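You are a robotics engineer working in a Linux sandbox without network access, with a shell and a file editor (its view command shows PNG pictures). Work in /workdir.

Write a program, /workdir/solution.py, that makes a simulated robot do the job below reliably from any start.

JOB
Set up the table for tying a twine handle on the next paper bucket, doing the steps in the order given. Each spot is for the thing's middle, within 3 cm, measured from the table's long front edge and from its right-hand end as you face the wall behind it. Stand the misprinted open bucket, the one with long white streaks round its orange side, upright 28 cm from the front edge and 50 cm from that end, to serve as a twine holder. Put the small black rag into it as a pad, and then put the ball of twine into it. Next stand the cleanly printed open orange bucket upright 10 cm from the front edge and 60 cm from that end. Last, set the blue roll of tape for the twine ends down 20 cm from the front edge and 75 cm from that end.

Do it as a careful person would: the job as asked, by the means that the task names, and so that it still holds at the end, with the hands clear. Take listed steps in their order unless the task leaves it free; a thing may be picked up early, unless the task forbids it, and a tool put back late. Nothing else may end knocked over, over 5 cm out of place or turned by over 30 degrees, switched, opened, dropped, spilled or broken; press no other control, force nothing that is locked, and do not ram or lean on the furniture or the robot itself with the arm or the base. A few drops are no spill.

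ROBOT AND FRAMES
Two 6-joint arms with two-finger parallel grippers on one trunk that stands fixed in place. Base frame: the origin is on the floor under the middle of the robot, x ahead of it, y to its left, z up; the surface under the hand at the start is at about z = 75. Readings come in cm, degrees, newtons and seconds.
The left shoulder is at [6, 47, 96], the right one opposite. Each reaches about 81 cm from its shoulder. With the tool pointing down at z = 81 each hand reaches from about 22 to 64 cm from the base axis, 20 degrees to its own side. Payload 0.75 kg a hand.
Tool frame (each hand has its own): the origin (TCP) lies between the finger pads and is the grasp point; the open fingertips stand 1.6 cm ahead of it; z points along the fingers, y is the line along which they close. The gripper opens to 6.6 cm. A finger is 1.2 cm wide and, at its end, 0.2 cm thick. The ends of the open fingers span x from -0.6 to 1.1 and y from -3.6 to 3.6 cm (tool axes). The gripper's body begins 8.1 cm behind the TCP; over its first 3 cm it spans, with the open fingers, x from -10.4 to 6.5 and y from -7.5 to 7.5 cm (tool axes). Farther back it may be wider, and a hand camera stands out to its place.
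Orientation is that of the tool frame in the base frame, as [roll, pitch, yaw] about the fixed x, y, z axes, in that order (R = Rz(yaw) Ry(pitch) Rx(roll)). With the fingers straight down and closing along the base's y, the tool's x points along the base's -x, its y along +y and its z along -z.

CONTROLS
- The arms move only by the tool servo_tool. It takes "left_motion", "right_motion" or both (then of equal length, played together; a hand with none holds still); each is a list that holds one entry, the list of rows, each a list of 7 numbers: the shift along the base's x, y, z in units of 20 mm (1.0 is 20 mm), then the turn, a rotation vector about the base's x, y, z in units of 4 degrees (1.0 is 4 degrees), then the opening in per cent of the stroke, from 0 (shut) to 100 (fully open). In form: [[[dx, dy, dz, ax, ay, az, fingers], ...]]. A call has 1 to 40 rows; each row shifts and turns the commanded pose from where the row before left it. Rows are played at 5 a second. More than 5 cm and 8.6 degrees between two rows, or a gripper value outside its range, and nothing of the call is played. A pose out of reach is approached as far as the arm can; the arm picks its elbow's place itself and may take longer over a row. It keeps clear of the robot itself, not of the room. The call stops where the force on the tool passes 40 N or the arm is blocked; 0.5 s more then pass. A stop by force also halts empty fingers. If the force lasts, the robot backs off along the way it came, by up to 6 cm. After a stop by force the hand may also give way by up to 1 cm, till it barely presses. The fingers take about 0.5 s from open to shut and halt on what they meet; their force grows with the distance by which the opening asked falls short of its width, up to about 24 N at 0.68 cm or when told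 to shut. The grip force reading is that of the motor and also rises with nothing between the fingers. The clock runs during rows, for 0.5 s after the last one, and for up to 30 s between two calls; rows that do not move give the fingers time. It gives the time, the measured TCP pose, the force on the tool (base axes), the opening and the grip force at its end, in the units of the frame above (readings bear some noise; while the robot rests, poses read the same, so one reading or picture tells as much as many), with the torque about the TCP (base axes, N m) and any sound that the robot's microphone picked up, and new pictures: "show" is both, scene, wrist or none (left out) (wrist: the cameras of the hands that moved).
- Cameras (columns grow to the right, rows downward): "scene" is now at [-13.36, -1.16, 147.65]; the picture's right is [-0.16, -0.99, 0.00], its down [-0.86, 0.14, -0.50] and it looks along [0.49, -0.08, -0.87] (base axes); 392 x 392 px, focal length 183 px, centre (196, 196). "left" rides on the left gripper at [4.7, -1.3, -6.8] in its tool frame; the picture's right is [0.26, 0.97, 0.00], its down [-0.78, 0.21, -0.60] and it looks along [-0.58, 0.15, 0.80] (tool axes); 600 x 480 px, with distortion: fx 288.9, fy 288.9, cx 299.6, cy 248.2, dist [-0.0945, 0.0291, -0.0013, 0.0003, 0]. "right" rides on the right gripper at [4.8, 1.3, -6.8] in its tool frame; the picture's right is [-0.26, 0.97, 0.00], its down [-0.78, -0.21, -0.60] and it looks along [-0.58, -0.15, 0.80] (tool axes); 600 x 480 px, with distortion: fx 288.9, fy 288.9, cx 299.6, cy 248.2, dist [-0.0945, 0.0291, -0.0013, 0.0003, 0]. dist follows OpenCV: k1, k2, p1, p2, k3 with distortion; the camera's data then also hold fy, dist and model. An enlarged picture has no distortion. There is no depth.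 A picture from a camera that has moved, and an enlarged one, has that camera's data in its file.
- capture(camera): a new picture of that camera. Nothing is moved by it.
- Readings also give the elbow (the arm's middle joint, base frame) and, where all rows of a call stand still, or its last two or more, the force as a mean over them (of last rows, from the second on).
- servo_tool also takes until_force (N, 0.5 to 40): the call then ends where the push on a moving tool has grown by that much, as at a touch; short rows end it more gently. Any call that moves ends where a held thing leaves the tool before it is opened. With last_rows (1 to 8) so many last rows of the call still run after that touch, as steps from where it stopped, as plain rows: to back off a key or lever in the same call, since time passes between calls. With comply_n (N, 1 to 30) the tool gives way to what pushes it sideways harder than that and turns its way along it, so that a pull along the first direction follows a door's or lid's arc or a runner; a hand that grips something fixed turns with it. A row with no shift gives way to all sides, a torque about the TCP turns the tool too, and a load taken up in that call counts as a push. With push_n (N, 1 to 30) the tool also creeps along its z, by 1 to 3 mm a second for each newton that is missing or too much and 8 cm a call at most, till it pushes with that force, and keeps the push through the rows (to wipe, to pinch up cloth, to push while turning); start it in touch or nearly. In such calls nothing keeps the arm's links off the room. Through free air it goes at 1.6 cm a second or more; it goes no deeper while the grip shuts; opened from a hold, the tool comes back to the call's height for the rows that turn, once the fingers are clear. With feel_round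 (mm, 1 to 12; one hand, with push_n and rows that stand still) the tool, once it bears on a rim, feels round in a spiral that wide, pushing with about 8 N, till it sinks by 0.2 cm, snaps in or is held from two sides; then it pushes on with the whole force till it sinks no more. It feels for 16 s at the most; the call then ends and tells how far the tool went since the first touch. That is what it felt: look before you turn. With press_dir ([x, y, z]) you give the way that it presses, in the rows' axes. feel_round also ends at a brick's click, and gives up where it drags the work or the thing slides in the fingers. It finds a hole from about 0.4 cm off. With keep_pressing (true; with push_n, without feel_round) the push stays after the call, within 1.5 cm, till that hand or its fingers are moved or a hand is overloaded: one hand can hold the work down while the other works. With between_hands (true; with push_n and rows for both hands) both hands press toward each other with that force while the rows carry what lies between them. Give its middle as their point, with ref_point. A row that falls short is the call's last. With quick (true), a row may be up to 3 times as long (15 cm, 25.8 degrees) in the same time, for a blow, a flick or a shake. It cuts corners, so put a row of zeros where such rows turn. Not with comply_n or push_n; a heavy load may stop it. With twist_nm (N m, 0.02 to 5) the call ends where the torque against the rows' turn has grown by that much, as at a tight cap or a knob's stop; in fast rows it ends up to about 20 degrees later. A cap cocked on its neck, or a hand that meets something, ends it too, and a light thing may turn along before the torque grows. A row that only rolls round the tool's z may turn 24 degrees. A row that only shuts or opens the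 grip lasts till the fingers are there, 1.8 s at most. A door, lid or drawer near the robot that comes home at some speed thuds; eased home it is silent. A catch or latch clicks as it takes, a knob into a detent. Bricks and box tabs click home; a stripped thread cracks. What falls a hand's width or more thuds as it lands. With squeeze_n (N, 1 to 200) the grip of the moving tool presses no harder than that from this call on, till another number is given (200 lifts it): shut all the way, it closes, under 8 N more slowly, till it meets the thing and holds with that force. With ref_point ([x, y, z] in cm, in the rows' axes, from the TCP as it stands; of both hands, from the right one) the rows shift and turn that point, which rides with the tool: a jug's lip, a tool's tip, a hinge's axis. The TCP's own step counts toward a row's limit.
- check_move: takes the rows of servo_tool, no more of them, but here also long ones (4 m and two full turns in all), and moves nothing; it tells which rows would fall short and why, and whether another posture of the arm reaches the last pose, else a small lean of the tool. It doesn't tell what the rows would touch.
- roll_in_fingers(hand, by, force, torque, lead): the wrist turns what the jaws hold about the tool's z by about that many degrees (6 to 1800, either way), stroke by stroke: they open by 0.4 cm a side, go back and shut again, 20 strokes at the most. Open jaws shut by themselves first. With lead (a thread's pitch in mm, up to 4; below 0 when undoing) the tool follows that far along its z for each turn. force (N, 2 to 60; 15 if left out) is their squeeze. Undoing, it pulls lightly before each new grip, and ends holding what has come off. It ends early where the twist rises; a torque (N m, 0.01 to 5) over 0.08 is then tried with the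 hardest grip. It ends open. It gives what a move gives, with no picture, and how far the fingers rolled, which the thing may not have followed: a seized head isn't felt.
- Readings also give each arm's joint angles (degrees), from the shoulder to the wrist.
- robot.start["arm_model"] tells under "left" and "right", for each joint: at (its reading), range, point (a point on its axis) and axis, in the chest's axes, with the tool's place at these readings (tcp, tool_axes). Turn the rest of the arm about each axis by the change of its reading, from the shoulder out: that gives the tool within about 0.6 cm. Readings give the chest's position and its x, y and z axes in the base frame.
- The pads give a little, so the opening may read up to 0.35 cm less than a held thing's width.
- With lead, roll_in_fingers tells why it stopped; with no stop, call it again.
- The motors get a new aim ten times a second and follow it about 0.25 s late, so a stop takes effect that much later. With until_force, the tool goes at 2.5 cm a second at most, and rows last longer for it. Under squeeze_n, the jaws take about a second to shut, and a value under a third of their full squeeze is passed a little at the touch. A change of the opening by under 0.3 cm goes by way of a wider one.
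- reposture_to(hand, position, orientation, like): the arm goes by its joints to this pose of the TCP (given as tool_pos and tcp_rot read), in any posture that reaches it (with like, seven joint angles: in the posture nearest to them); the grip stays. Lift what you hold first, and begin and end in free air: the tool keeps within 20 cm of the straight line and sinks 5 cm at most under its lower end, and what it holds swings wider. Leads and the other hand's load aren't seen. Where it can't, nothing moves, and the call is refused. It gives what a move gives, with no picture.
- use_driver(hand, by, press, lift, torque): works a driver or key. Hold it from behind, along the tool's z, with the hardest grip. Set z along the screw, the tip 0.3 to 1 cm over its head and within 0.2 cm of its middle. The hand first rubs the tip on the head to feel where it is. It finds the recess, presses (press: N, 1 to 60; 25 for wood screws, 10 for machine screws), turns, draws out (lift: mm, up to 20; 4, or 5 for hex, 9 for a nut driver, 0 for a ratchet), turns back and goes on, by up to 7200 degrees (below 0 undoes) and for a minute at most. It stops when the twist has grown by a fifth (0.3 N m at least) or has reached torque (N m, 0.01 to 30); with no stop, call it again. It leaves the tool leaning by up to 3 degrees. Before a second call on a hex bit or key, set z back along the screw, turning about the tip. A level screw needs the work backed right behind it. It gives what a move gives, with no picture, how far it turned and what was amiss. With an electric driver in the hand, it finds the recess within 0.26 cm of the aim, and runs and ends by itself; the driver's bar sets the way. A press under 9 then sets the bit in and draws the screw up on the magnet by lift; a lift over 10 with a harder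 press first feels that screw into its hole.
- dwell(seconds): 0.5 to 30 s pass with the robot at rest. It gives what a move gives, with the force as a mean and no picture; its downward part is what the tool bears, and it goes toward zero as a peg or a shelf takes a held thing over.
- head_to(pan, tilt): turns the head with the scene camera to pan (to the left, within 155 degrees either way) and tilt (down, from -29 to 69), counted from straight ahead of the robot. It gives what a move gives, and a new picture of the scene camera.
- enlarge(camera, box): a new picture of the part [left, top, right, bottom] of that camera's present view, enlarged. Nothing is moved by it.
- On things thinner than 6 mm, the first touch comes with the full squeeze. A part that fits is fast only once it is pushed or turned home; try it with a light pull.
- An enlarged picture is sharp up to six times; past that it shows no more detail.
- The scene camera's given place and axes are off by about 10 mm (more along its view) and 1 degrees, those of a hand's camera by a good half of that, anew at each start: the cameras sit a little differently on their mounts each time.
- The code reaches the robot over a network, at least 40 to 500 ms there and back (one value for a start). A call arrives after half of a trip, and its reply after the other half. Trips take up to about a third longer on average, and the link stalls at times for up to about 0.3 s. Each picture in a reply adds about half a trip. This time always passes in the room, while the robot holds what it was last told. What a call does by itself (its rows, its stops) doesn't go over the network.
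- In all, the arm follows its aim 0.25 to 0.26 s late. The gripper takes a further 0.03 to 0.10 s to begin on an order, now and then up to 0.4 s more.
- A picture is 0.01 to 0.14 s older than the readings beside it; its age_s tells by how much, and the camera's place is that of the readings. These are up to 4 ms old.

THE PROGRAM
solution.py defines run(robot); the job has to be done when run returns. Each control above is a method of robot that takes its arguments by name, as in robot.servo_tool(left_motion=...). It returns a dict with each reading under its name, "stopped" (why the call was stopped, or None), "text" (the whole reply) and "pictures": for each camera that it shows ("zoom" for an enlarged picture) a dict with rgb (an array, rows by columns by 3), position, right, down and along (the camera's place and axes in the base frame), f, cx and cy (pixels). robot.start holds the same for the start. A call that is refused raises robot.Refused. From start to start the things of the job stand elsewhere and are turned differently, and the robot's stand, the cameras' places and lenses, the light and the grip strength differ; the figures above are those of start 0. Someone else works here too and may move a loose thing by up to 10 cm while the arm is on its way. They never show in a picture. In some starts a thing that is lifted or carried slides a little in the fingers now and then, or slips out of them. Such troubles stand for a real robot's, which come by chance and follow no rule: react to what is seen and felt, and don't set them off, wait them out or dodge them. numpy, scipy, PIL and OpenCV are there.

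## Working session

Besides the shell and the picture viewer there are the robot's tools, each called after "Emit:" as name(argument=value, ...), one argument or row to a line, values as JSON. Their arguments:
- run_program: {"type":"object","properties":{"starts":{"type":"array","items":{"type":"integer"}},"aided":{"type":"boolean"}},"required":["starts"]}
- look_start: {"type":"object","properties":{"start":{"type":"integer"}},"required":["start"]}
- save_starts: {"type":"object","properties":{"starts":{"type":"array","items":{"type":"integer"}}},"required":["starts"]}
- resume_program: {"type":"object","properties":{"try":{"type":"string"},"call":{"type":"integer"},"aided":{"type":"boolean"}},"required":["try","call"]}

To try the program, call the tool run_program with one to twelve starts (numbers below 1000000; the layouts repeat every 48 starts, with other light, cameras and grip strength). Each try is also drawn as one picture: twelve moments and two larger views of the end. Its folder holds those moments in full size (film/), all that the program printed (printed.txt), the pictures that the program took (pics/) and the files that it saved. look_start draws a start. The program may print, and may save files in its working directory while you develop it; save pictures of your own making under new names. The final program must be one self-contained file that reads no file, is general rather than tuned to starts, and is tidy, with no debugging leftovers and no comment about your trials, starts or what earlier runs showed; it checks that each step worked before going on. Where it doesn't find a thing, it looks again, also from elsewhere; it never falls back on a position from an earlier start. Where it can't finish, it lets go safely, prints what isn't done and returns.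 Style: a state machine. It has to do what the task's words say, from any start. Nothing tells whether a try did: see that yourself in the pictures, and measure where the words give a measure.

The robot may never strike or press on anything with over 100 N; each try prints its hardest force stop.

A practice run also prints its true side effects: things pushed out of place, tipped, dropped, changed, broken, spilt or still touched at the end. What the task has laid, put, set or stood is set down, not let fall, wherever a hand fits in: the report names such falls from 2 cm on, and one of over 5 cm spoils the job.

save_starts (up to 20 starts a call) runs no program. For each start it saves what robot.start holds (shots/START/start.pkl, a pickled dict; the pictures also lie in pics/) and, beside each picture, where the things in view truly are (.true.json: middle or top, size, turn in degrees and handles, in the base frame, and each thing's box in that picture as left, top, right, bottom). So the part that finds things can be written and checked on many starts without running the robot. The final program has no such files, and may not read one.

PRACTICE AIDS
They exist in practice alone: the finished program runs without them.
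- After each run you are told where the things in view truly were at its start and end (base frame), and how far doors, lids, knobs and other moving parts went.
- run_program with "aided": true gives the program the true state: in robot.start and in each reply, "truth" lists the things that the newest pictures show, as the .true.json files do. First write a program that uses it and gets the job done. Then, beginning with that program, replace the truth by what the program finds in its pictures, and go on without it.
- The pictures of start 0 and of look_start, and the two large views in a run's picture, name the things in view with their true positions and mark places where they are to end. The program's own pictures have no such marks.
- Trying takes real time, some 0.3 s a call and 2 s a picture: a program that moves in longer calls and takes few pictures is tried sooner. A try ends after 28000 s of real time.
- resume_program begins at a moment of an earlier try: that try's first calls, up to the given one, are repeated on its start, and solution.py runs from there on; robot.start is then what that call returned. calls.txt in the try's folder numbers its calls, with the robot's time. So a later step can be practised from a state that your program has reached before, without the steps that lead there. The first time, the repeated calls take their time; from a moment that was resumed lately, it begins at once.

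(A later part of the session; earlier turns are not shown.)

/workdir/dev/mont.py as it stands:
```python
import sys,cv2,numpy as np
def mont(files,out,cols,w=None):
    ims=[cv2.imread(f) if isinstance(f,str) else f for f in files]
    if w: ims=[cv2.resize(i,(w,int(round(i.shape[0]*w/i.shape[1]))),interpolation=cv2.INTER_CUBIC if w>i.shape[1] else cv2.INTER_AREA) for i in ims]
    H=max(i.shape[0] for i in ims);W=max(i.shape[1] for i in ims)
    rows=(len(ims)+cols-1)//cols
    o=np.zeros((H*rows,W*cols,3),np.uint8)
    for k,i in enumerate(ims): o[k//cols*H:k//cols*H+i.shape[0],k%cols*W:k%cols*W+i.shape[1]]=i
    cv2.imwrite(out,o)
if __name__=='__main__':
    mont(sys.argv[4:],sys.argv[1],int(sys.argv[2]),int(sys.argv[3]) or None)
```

```bash
cd /workdir; cat src/b_arm.py; cat src/c_find.py
```

```text
# ---------------------------------------------------------------- arms

SHOULDER = {"left": np.array([6.0, 47.0, 96.0]), "right": np.array([6.0, -47.0, 96.0])}
UPPER_ARM, FOREARM, HAND_LENGTH = 30.6, 30.0, 20.0
FULL_OPENING = 6.6


def arm_points(side, p, R):
    """Elbow and wrist of an arm whose tool has that pose (arrays of poses work too)."""
    wrist = p - HAND_LENGTH * R[..., 2]
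    span = wrist - SHOULDER[side]
    length = np.minimum(norm(span), UPPER_ARM + FOREARM - 0.01)[..., None]
    along = unit(span)
    above = unit(UP - along * along[..., 2:])
    foot = (length ** 2 + UPPER_ARM ** 2 - FOREARM ** 2) / (2 * length)
    return SHOULDER[side] + along * foot + above * np.sqrt(np.maximum(UPPER_ARM ** 2 - foot ** 2, 0)), wrist


def jacobian(side, p, R):
    """Shift and turn of the tool for a turn of each joint."""
    elbow, wrist = arm_points(side, p, R)
    hinge, forearm = unit(np.cross(UP, wrist - SHOULDER[side])), unit(wrist - elbow)
    joints = ((SHOULDER[side], UP), (SHOULDER[side], hinge), (elbow, hinge), (wrist, forearm),
              (wrist, unit(np.cross(forearm, R[:, 2]))), (wrist, R[:, 2]))
    return np.array([np.r_[np.cross(axis, p - point), axis] for point, axis in joints]).T


class PoseError:
    """How the true pose of a tool differs from its reading.

    A Gaussian process: offsets of the joints, plus a part that changes with the posture.
    """
    JOINTS = np.radians([1.5, 1.0, 1.0, 2.5, 2.5, 3.0]) ** 2
    COMMON = np.array([0.5, 0.5, 0.2, 0.005, 0.005, 0.005]) ** 2
    LOCAL = np.array([0.25, 0.25, 0.2, 0.012, 0.012, 0.012]) ** 2
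    NOISE = np.array([0.06, 0.06, 0.05, 0.003, 0.003, 0.003]) ** 2

    def __init__(self, side):
        self.side = side
        self.poses, self.errors, self.noise, self.weights = [], [], [], None

    def describe(self, p, R):
        return np.r_[p, 12 * R.ravel()], jacobian(self.side, p, R)

    def kernel(self, a, b):
        near = np.exp(-norm(a[0] - b[0]) / 20)
        return (a[1] * self.JOINTS) @ b[1].T + np.diag(self.COMMON + self.LOCAL * near)

    def add(self, read, true, doubt):
        self.poses = self.poses[-24:] + [self.describe(*read)]
        self.errors = self.errors[-24:] + [np.r_[true[0] - read[0], rotvec(true[1] @ read[1].T)]]
        self.noise = [n * 1.5 for n in self.noise[-24:]] + [self.NOISE * doubt]
        gram = np.block([[self.kernel(a, b) for b in self.poses] for a in self.poses])
        noise = np.minimum(np.concatenate(self.noise), np.tile(25 * self.NOISE, len(self.noise)))
        self.weights = np.linalg.solve(gram + np.diag(noise), np.concatenate(self.errors))

    def at(self, p, R):
        if self.weights is None:
            return np.zeros(6)
        here = self.describe(p, R)
        return np.hstack([self.kernel(here, b) for b in self.poses]) @ self.weights

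    def to_true(self, p, R):
        e = self.at(p, R)
        return p + e[:3], turn(e[3:]) @ R

    def to_read(self, p, R):
        read = p, R
        for _ in range(2):
            e = self.at(*read)
            read = p - e[:3], turn(-e[3:]) @ R
        return read


# ---------------------------------------------------------------- finding things

RIM_Z, RIM_R, FOOT_R, FLOOR_Z = TABLE_Z + 14.4, 8.7, 6.9, TABLE_Z + 0.6
BALL_R = 3.7
TAPE_R, CORE_R, TAPE_Z = 5.6, 3.8, TABLE_Z + 2.5
RAG_Z = TABLE_Z + 1.3
CELL = 0.2                                   # grid step of the searches


def ramp(value, zero, one):
    return np.clip((value - zero) / (one - zero), 0, 1).astype(np.float32)


def wall_radius(z):
    return FOOT_R + (RIM_R - 0.25 - FOOT_R) * (z - TABLE_Z) / (RIM_Z - TABLE_Z)


class Colours:
    """What each pixel of a view looks like, judged against the colour of the cloth."""

    def __init__(self, view, cloth):
        self.view = view
        red, green, blue = np.moveaxis(np.log((view.smooth + 4) / (cloth + 4)).astype(np.float32), -1, 0)
        self.light, self.warm, self.lilac = (red + green + blue) / 3, red - blue, (red + blue) / 2 - green
        self.twine = ramp(self.warm, 0.27, 0.42) * ramp(self.warm, 1.3, 1.0) * ramp(self.lilac, -0.03, -0.08)
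        self.white = ramp(abs(self.warm - 0.12), 0.35, 0.25) * ramp(self.lilac, -0.025, -0.055) * ramp(self.light, -1.1, -0.8)
        self.blue = ramp(self.warm, -0.25, -0.5)
        self.orange = ramp(red - green, 0.35, 0.6)
        self.green, self.pale = green, green - red
        self.clear = np.ones_like(red)

    def hide(self, *bodies):
        """Marks as unseen what lies behind the convex hull of each set of points."""
        for points in bodies:
            ahead = (points - self.view.C) @ self.view.R[2] > 0.3
            if ahead.sum() > 2:
                hull = cv2.convexHull(self.view.project(points[ahead]).round().astype(np.int32))
                cv2.fillConvexPoly(self.clear, hull, 0)
        return self

    def behind(self, bodies):
        other = copy.copy(self)
        other.clear = self.clear.copy()
        return other.hide(*bodies)

    def flat(self, image, grid):
        """The image on a grid of points, zero where it is unseen, and where it is seen."""
        steep = unit(self.view.C - grid)[..., 2] > 0.4
        seen = ((self.view.sample(self.clear, grid) > 0.99) & steep).astype(np.float32)
        return self.view.sample(image, grid) * (seen if image.ndim == 2 else seen[..., None]), seen


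def grid_round(area, margin, z, step=CELL):
    """Grid over an area ((x0, y0), (x1, y1)) and a margin round it, and which points lie in the area."""
    low, high = np.array(area, float)
    grid = table_grid(*zip(low - margin, high + margin), step, z)
    return grid, np.all((grid[..., :2] >= low) & (grid[..., :2] <= high), -1)


def ring_mean(values, seen, inner, outer, least, harmonic=0):
    """Mean of the seen values in a ring round each cell; fades where under `least` of it is seen."""
    axis = np.arange(-int(outer / CELL) - 1, int(outer / CELL) + 2) * CELL
    offset = axis[:, None] + 1j * axis
    kernel = ramp(abs(offset), inner - CELL / 2, inner + CELL / 2) * ramp(abs(offset), outer + CELL / 2, outer - CELL / 2)
    kernel /= kernel.sum()

    def total(image, weights):
        return cv2.filter2D(image.astype(np.float32), -1, weights.astype(np.float32), borderType=cv2.BORDER_CONSTANT)

    turned = kernel * np.exp(1j * harmonic * np.angle(offset))
    result = total(values.real, turned.real) + (total(values.imag, turned.imag) if harmonic else 0)
    return result / np.maximum(total(seen, kernel), least)


def peaks(score, grid, least, apart):
    """Places of the best scores, best first."""
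    found, score = [], score.copy()
    while score.max() > least and len(found) < 4:
        found.append(grid.reshape(-1, 3)[score.argmax(), :2])
        LOG.append(float(score.max()))
        score[norm(grid[..., :2] - found[-1]) < apart] = 0
    LOG.append(-float(score.max()))
    return found


def find_buckets(colours, area):
    """Upright open buckets: an edge all along a rim's circle, white inside it."""
    grid, allowed = grid_round(area, RIM_R + 1, RIM_Z - 0.15)
    image, seen = colours.flat(np.dstack([colours.light, 1.5 * colours.warm, 3 * colours.lilac]), grid)
    slopes = np.gradient(blur(image, 0.7), axis=(0, 1))
    edge = ((slopes[0] + 1j * slopes[1]) ** 2).sum(-1)
    sure = cv2.erode(seen, np.ones((5, 5), np.uint8))
    rim = ring_mean(edge / (abs(edge) + 0.05 ** 2) * sure, sure, RIM_R - 0.15, RIM_R + 0.15, 0.35, harmonic=2)
    white = ring_mean(*colours.flat(colours.white, grid), RIM_R - 2, RIM_R - 0.2, 0.3)
    beyond = ring_mean(*colours.flat(colours.white, grid), RIM_R + 0.4, RIM_R + 1, 0.3)
    return peaks(rim * np.clip(white - 0.5 * beyond, 0, 1) * allowed, grid, 0.3, 2 * RIM_R - 3)


def find_tapes(colours, area):
    """Rolls of tape lying flat: a blue ring round a hole."""
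    grid, allowed = grid_round(area, TAPE_R + 1, TAPE_Z)
    blue, seen = colours.flat(colours.blue, grid)
    score = ring_mean(blue, seen, CORE_R + 0.35, TAPE_R - 0.1, 0.45) - ring_mean(blue, seen, CORE_R - 0.8, CORE_R + 0.25, 0.2)
    return peaks(score * allowed, grid, 0.55, 2 * TAPE_R)


def ball_score(colours, grid):
    """How well a disc of twine with none round it fits a ball at each point of the grid."""
    ray = grid - colours.view.C
    across = unit(np.cross(ray, colours.view.R[0]))
    upward = np.cross(unit(ray), across)
    outline = BALL_R / np.sqrt(1 - np.minimum((BALL_R / norm(ray)[..., None]) ** 2, 0.5))

    def share(image, sizes):
        samples = [colours.flat(image, grid + outline * (x * across + y * upward))
                   for size in sizes for x, y, _ in ring(size, 0, 20)]
        found, seen = np.mean(samples, 0)
        return found / np.maximum(seen, 0.5)

    return share(colours.twine, (0.5, 0.78, 0.9)) + share(1 - colours.twine, (1.03, 1.2)) - 1


def find_balls(colours, area, z=TABLE_Z + BALL_R + 0.1):
    grid, allowed = grid_round(area, 1, z, step=1.0)
    found = []
    for rough in peaks(ball_score(colours, grid) * allowed, grid, 0.45, 2 * BALL_R):
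        fine, _ = grid_round((rough, rough), 1.5, z, step=0.1)
        found += peaks(blur(ball_score(colours, fine), 1), fine, 0.7, 2 * BALL_R)
    return found


def find_rags(colours, area):
    """Black patches with a sharp outline, as (middle, long axis, (length, width), seen whole)."""
    grid, allowed = grid_round(area, 9, RAG_Z)
    light, seen = colours.flat(colours.light, grid)
    seen = (seen > 0) & colours.table(grid)
    if not seen.any():
        return []
    black = (seen & (light < np.percentile(light[seen], 60) - 0.7)).astype(np.uint8)
    black = cv2.morphologyEx(black, cv2.MORPH_OPEN, cv2.getStructuringElement(cv2.MORPH_ELLIPSE, (11, 11)))
    count, labels = cv2.connectedComponents(black)
    found = []
    for patch in (labels == i for i in range(1, count)):
        away = cv2.distanceTransform((~patch).astype(np.uint8), cv2.DIST_L2, 3) * CELL
        border = (away > 0.3) & (away < 0.8)
        points = grid[patch][:, :2]
        if not 30 < len(points) * CELL ** 2 < 220 or not allowed[patch].any() or seen[border].mean() < 0.5:
            continue
        depth = np.median(light[border & seen]) - np.median(light[patch])
        LOG.append(float(depth))
        if depth > 0.55:
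            spread, axes = np.linalg.eigh(np.cov(points.T))
            found.append((depth, points.mean(0), at_height(axes[:, 1], 0), np.sqrt(12 * spread[::-1]), seen[border].mean() > 0.9))
    return [patch[1:] for patch in sorted(found, key=lambda patch: -patch[0])]


def streakiness(colours, place):
    """How far two pale bands run round the side of a bucket that faces the camera; None if too little shows."""
    towards = colours.view.C[:2] - place
    angles = np.degrees(np.arctan2(towards[1], towards[0])) + np.arange(-50, 51)
    z = np.arange(TABLE_Z + 3, RIM_Z - 2, 0.1)[:, None, None]
    wall = at_height(place, 0) + heading(angles) * wall_radius(z) + z * UP
    image, seen = colours.flat(np.dstack([colours.pale, colours.green]), wall)
    facing = (unit(colours.view.C - wall) * (heading(angles) - 0.11 * UP)).sum(-1).min(0) > 0.1
    usable = facing & (seen.min(0) > 0)
    if usable.mean() < 0.7:
        return None
    pale, green = np.moveaxis(image[:, usable], -1, 0)
    orange = pale <= np.percentile(pale, 30, axis=0)
    above = [channel - (channel * orange).sum(0) / orange.sum(0) for channel in (pale, green)]
    streak = cv2.dilate(ramp(np.minimum(*above), 0.1, 0.2), np.ones((3, 1), np.uint8)).mean(1)
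    return np.mean([half.max() for half in np.array_split(streak, 2)])


def find_corner(colours):
    """Where the table's front edge meets its right-hand end; None unless both show clearly."""
    grid = table_grid((5, 70), (-85, 0), CELL)
    image, seen = colours.flat(np.dstack([colours.light, colours.warm, colours.lilac]), grid)
    light, warm, lilac = np.moveaxis(image, -1, 0)
    cloth = seen * (abs(warm) < 0.3) * (lilac > -0.04) * (light > -0.8)
    corner = []
    for axis in (0, 1):
        level, sure, covered = (np.moveaxis(a, axis, 0) for a in (light, seen, cloth))
        lines = covered.sum(0) * CELL > 8
        level, sure, covered = level[:, lines], sure[:, lines], covered[:, lines]
        both = sure[4:] * sure[:-4]
        rise = (ramp(level[4:] - level[:-4], 0.1, 0.8) * both).sum(1) / np.maximum(both.sum(1), 8 / CELL)
        share = covered.sum(1) / np.maximum(sure.sum(1), 8 / CELL)
        begins = int(np.argmax(blur(share[:, None], 3) > 0.3))
        near = np.arange(max(begins - int(7 / CELL), 0), min(begins + int(4 / CELL), len(rise)))
        LOG.append((rise[near].max(), (begins - near[rise[near].argmax()] - 2) * CELL))
        if rise[near].max() < 0.3:
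            return None
        corner.append(grid[0, 0, axis] + CELL * (near[blur(rise[:, None], 1)[near].argmax()] + 2))
    return np.array(corner)


def find_stack(colours, area):
    """A stack of buckets upside down: orange higher up than one bucket, with rims and twine below."""
    grid, _ = grid_round(area, 0, 0, step=0.7)
    ray = unit(at_height(grid - colours.view.C, 0))
    across = np.cross(UP, ray)

    def share(image, heights, angles, radius):
        samples = [colours.flat(image, grid + radius * (y * across - x * ray) + z * UP)
                   for z in heights for x, y, _ in heading(np.array(angles))]
        found, seen = np.mean(samples, 0)
        return found / np.maximum(seen, 0.5)

    front, solid = (-70, -35, 0, 35, 70), ramp(colours.warm, 0.15, 0.3)
    score = (share(colours.orange, (RIM_Z + 1, RIM_Z + 4, RIM_Z + 7), front, 7.5)
             * share(solid, (TABLE_Z + 1, TABLE_Z + 5, TABLE_Z + 9), front, RIM_R)
             * (1 - share(solid, (TABLE_Z,), front, RIM_R + 3)))
    return peaks(blur(score, 1), grid, 0.3, 3 * RIM_R)
```

```bash
cd /workdir; cat dev/explib2.py; cat dev/e7.py; cat dev/dlib.py
```

```text
import pickle
class EHand:
    def __init__(s,x,side):
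        s.x=x;s.side=side;s.err=PoseError(side);s.cmd=s.read();s.grip=100
        k=1 if side=='left' else -1
        s.mount=(Rotation.from_matrix([[0.256*k,0.967,0],[-0.7755,0.205*k,-0.597],[-0.577,0.153*k,0.802]]).as_matrix(),np.array([4.75,-1.25*k,-6.77]))
    def read(s):
        r=s.x.last; return np.array(r[s.side+'_tool_pos']),Rotation.from_euler('xyz',r[s.side+'_tcp_rot'],degrees=True).as_matrix()
    def pose(s): return s.err.to_true(*s.read())
    def look(s,pic=None):
        if pic is None: pic=s.x.call('capture',camera=s.side)['pictures'][s.side]
        v=View(pic); p,R=s.pose(); v.R=s.mount[0]@R.T; v.C=p+R@s.mount[1]
        r=fit_cloth(v,s.err.weights is None)
        if r is None: print('  no cloth'); return v
        R2=v.R.T@s.mount[0]; p2=v.C-R2@s.mount[1]
        d=wrap(r[0]-s.x.phase+(p-p2)[:2]*0,CHECK); d=wrap(d+(p2-p)[:2],CHECK)-(p2-p)[:2]
        v.C=v.C+np.r_[d,0]; p2=p2+np.r_[d,0]
        print('  look',s.side,'innov',(p2-p).round(2),np.degrees(rotvec(R2@R.T)).round(1),'err',(p2-s.read()[0]).round(2),np.degrees(rotvec(R2@s.read()[1].T)).round(1),'area',round(r[1]))
        s.err.add(s.read(),(p2,R2),max(1,800/r[1])); s.x.cal.append((s.side,s.read(),(p2,R2),r[1],len(s.x.log)-1))
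        return v
    def raw(s,p,R,speed=2.5,hold=1,grip=None,**k):
        p0,R0=s.cmd
        if grip is not None: s.grip=grip
        w=np.degrees(rotvec(R@R0.T)); n=int(max(1,np.ceil(norm(p-p0)/speed),np.ceil(norm(w)/7)))
        rows=[[*map(float,(p-p0)/n/2),*map(float,w/n/4),s.grip]]*n+[[0]*6+[s.grip]]*hold
        for i in range(0,len(rows),40): r=s.x.call('servo_tool',**{s.side+'_motion':[rows[i:i+40]]},**k)
        s.cmd=(p,R); pm,Rm=s.read(); h=s.side
        print(len(s.x.log)-1,h,'true',s.pose()[0].round(2),'lag',(pm-p).round(2),np.degrees(rotvec(Rm@R.T)).round(1),'F',r[h+'_force'],'w',r[h+'_gripper_width'],r[h+'_grasp_force'],r['stopped'],'t',r['time_s'],[l for l in r['text'].split('\n') if not l.startswith(('left_','right_','time','chest','head','left joints','right joints'))])
        if r['stopped'] or 'out of reach' in r['text']: s.cmd=(pm,Rm)
        return r
    def go(s,p,R,**k): return s.raw(*s.err.to_read(np.array(p,float),R),**k)
    def by(s,d,**k): return s.raw(s.cmd[0]+d,s.cmd[1],**k)
    def settle(s,p,R,tol=.12,n=4):
        for i in range(n):
            pt,Rt=s.pose()
            if norm(pt-p)<tol: break
            s.raw(s.cmd[0]+p-pt,s.cmd[1])
    def fingers(s,g,**k): return s.by(np.zeros(3),grip=g,hold=3,**k)
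class X:
    def __init__(s,robot):
        s.r=robot; s.last=robot.start; s.log=[robot.start]; s.truth={}; s.note(robot.start); s.cal=[]
        c=s.truth['work table']['centre']; s.corner=np.array([c[0]-36.05,c[1]-119.6])
        s.phase=-(s.corner+[.76,.78])
        s.L=EHand(s,'left');s.R=EHand(s,'right')
        for h in(s.L,s.R):
            pic=robot.start['pictures'][h.side]; m=fit_mount(pic,h.mount); print(m and m[1]); h.mount=m or h.mount; h.look(pic)
    def note(s,r):
        for k in r.get('truth') or []: s.truth[k['name']]=k
    def call(s,name,**k):
        r=getattr(s.r,name)(**k); s.log.append(r); s.note(r)
        if 'left_tool_pos' in r: s.last=r
        return r
    def show(s,n):
        t=s.truth[n]; print('   ',n,{k:v for k,v in t.items() if k in('centre','tilt','yaw','foot_top_z','top_z','corners')})
    def save(s): pickle.dump((s.log,s.cal),open('log.pkl','wb'))
def tilted(h,p,tilt,yaw):
    d=unit((np.array(p)-SHOULDER[h])*[1,1,0])
    return turn(np.radians(tilt)*np.array([d[1],-d[0],0]))@turn(np.radians(yaw)*UP)@DOWN
def frame(z,y):
    z=unit(z); y=unit(y-z*(y@z)); return np.stack([np.cross(y,z),y,z],1)
def wall_grip(side,c,r,z,slope,flip=1,az=None):
    out=unit((SHOULDER[side]-c)*[1,1,0]) if az is None else heading(az)
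    R=frame(-UP-out*np.tan(np.radians(slope)),out*flip)
    return at_height(c,z)+out*r,R
def move_bucket(x,h,M,g,flip):
    c=np.array(x.truth[M]['centre'])
    p,R=wall_grip(h.side,c,8.3,87.4,5.7,flip)
    h.go(p+[0,0,10],R,grip=70); h.look()
    h.go(p+[0,0,5],R); h.look()
    h.go(p,R,speed=1); h.settle(p,R,.3)
    h.fingers(0,show='wrist'); x.show(M)
    h.by([0,0,3.5],speed=1)
    p2,R2=wall_grip(h.side,g,8.3,87.4,5.7,flip)
    h.go(p2+[0,0,2],R2,speed=1.5,show='wrist'); x.show(M)
    h.go(p2-[0,0,.5],R2,speed=.5,show='wrist'); x.show(M)
    h.fingers(60)
    h.by([0,0,9],show='wrist'); x.show(M)
def run(robot):
    x=X(robot); L=x.L; Rh=x.R; M='misprinted bucket'; B='blank bucket'; T='masking tape'; W='ball of twine'
    F,E=x.corner
    L.go([30,30,110],DOWN)
    move_bucket(x,Rh,M,np.array([F+28,E+50,82]),-1)
    rag=x.truth['rag']; c=np.array(rag['centre']); k=np.array(rag['corners']); ax=unit((k[1]+k[2]-k[0]-k[3])*[1,1,0]); print(ax)
    across=np.cross(ax,UP)
    z=unit(-UP+ax*np.tan(np.radians(33))+across*np.tan(np.radians(10)))
    R=frame(z,-across)
    q=at_height(c-ax*3.5,77.2)
    Rh.go(q+[-3,0,18],R,grip=100); Rh.look()
    Rh.go(q+[0,0,7],R); Rh.look()
    Rh.go(q,R,speed=1); Rh.look(); Rh.settle(q,R,.3); x.show('rag')
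    Rh.fingers(0,show='wrist'); x.show('rag')
    Rh.by([-3,0,22],speed=1.5,show='both'); x.show('rag')
    x.call('enlarge',camera='scene',box=[170,80,290,200])
    g=np.array(x.truth[M]['centre'])
    out=unit((SHOULDER['right']-g)*[1,1,0]); side=np.cross(UP,out)
    R=frame(-UP-out*np.tan(np.radians(15)),out)
    q=g+R[:,0]*2.5+out*1
    Rh.go(at_height(q,97),R,show='both'); x.show('rag')
    x.call('enlarge',camera='scene',box=[140,80,260,200])
    Rh.go(at_height(q,90),R,show='both',speed=1); x.show('rag')
    Rh.go(at_height(q,85),R,show='both',speed=1); x.show('rag');x.show(M)
    Rh.fingers(60,show='both'); x.show('rag')
    Rh.by([0,0,13],show='both'); x.show(M); x.show('rag')
    x.call('enlarge',camera='scene',box=[140,80,260,200])
    Rh.go([35,-35,105],DOWN)
    # ball
    b=np.array(x.truth[W]['centre']); R=tilted('left',b,10,-70)
    q=b-R@np.array([.28,0,1.58+2.1])
    L.go(q+[-3,2,18],R); L.look()
    L.go(q+[0,0,6],R); L.look()
    L.go(q,R,speed=1); L.settle(q,R,.3)
    L.fingers(0,show='wrist'); x.show(W)
    R=tilted('left',g,25,-50)
    L.by([-2,2,18],speed=1.5,show='both'); x.show(W)
    q=at_height(g,95)-R@np.array([.28,0,3.7])
    L.go(q,R,show='both'); x.show(W)
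    L.go(q-[0,0,9],R,show='both',speed=1); x.show(W); x.show('rag')
    L.fingers(100,show='both'); x.show(W); x.show('rag')
    L.by([-2,2,12],speed=1.5,show='both'); x.show(W)
    L.go([32,22,102],DOWN)
    move_bucket(x,L,B,np.array([F+10,E+60,82]),1)
    c=np.array(x.truth[T]['centre'])
    p,R=wall_grip('left',c,4.7,77.0,3,1)
    L.go(p+[0,0,18],R,grip=70); L.look()
    L.go(p+[0,0,6],R); L.look()
    L.go(p,R,speed=1); L.settle(p,R,.3)
    L.fingers(0,show='wrist'); x.show(T)
    L.by([0,0,4],speed=1,show='wrist'); x.show(T)
    p2,R2=wall_grip('left',np.array([F+20,E+75,76]),4.7,77.0,3,1)
    L.go(p2+[0,0,2],R2,speed=1.5,show='wrist'); x.show(T)
    L.go(p2-[0,0,.5],R2,speed=.5,show='wrist'); x.show(T)
    L.fingers(70)
    L.by([0,0,20],show='both'); x.show(T)
    x.save()
import sys,pickle,time
sys.path.insert(0,'/workdir/dev')
LOG=[]
for f in('a_base','b_arm','c_find'): exec(open(f'/workdir/src/{f}.py').read())
from mont import mont
def finger_points(w):
    out=[]
    for s in(-1,1):
        P=[]
        for z,x0,x1,y0,y1 in((1.9,-.5,1.1,-.2,.5),(-4.4,-2.7,2.5,.3,3.1),(-5.3,-3.,3.3,.3,3.4),(-8.1,-3.2,3.,.3,3.4)):
            P+=[[x,s*(w/2+y),z] for x in(x0,x1) for y in(y0,y1)]
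        out.append(np.array(P))
    return out
def bucket_body(xy): return at_height(xy,0)+np.r_[ring(RIM_R+.2,RIM_Z,24),ring(FOOT_R+.2,75,24)]
def colours_of(d):
    v=View(d['pic']); v.R=d['R']; v.C=d['C']+(np.r_[d['shift'],0] if 'shift' in d else 0)
    c=Colours(v,d['cloth'])
    if 'pose' in d:
        p,R=d['pose']; c.hide(*[P@R.T+p for P in finger_points(d['opening'])])
    k=d['corner']; c.table=lambda g:(g[...,0]>k[0]+1)&(g[...,0]<k[0]+70)&(g[...,1]>k[1]+1)
    return c
```

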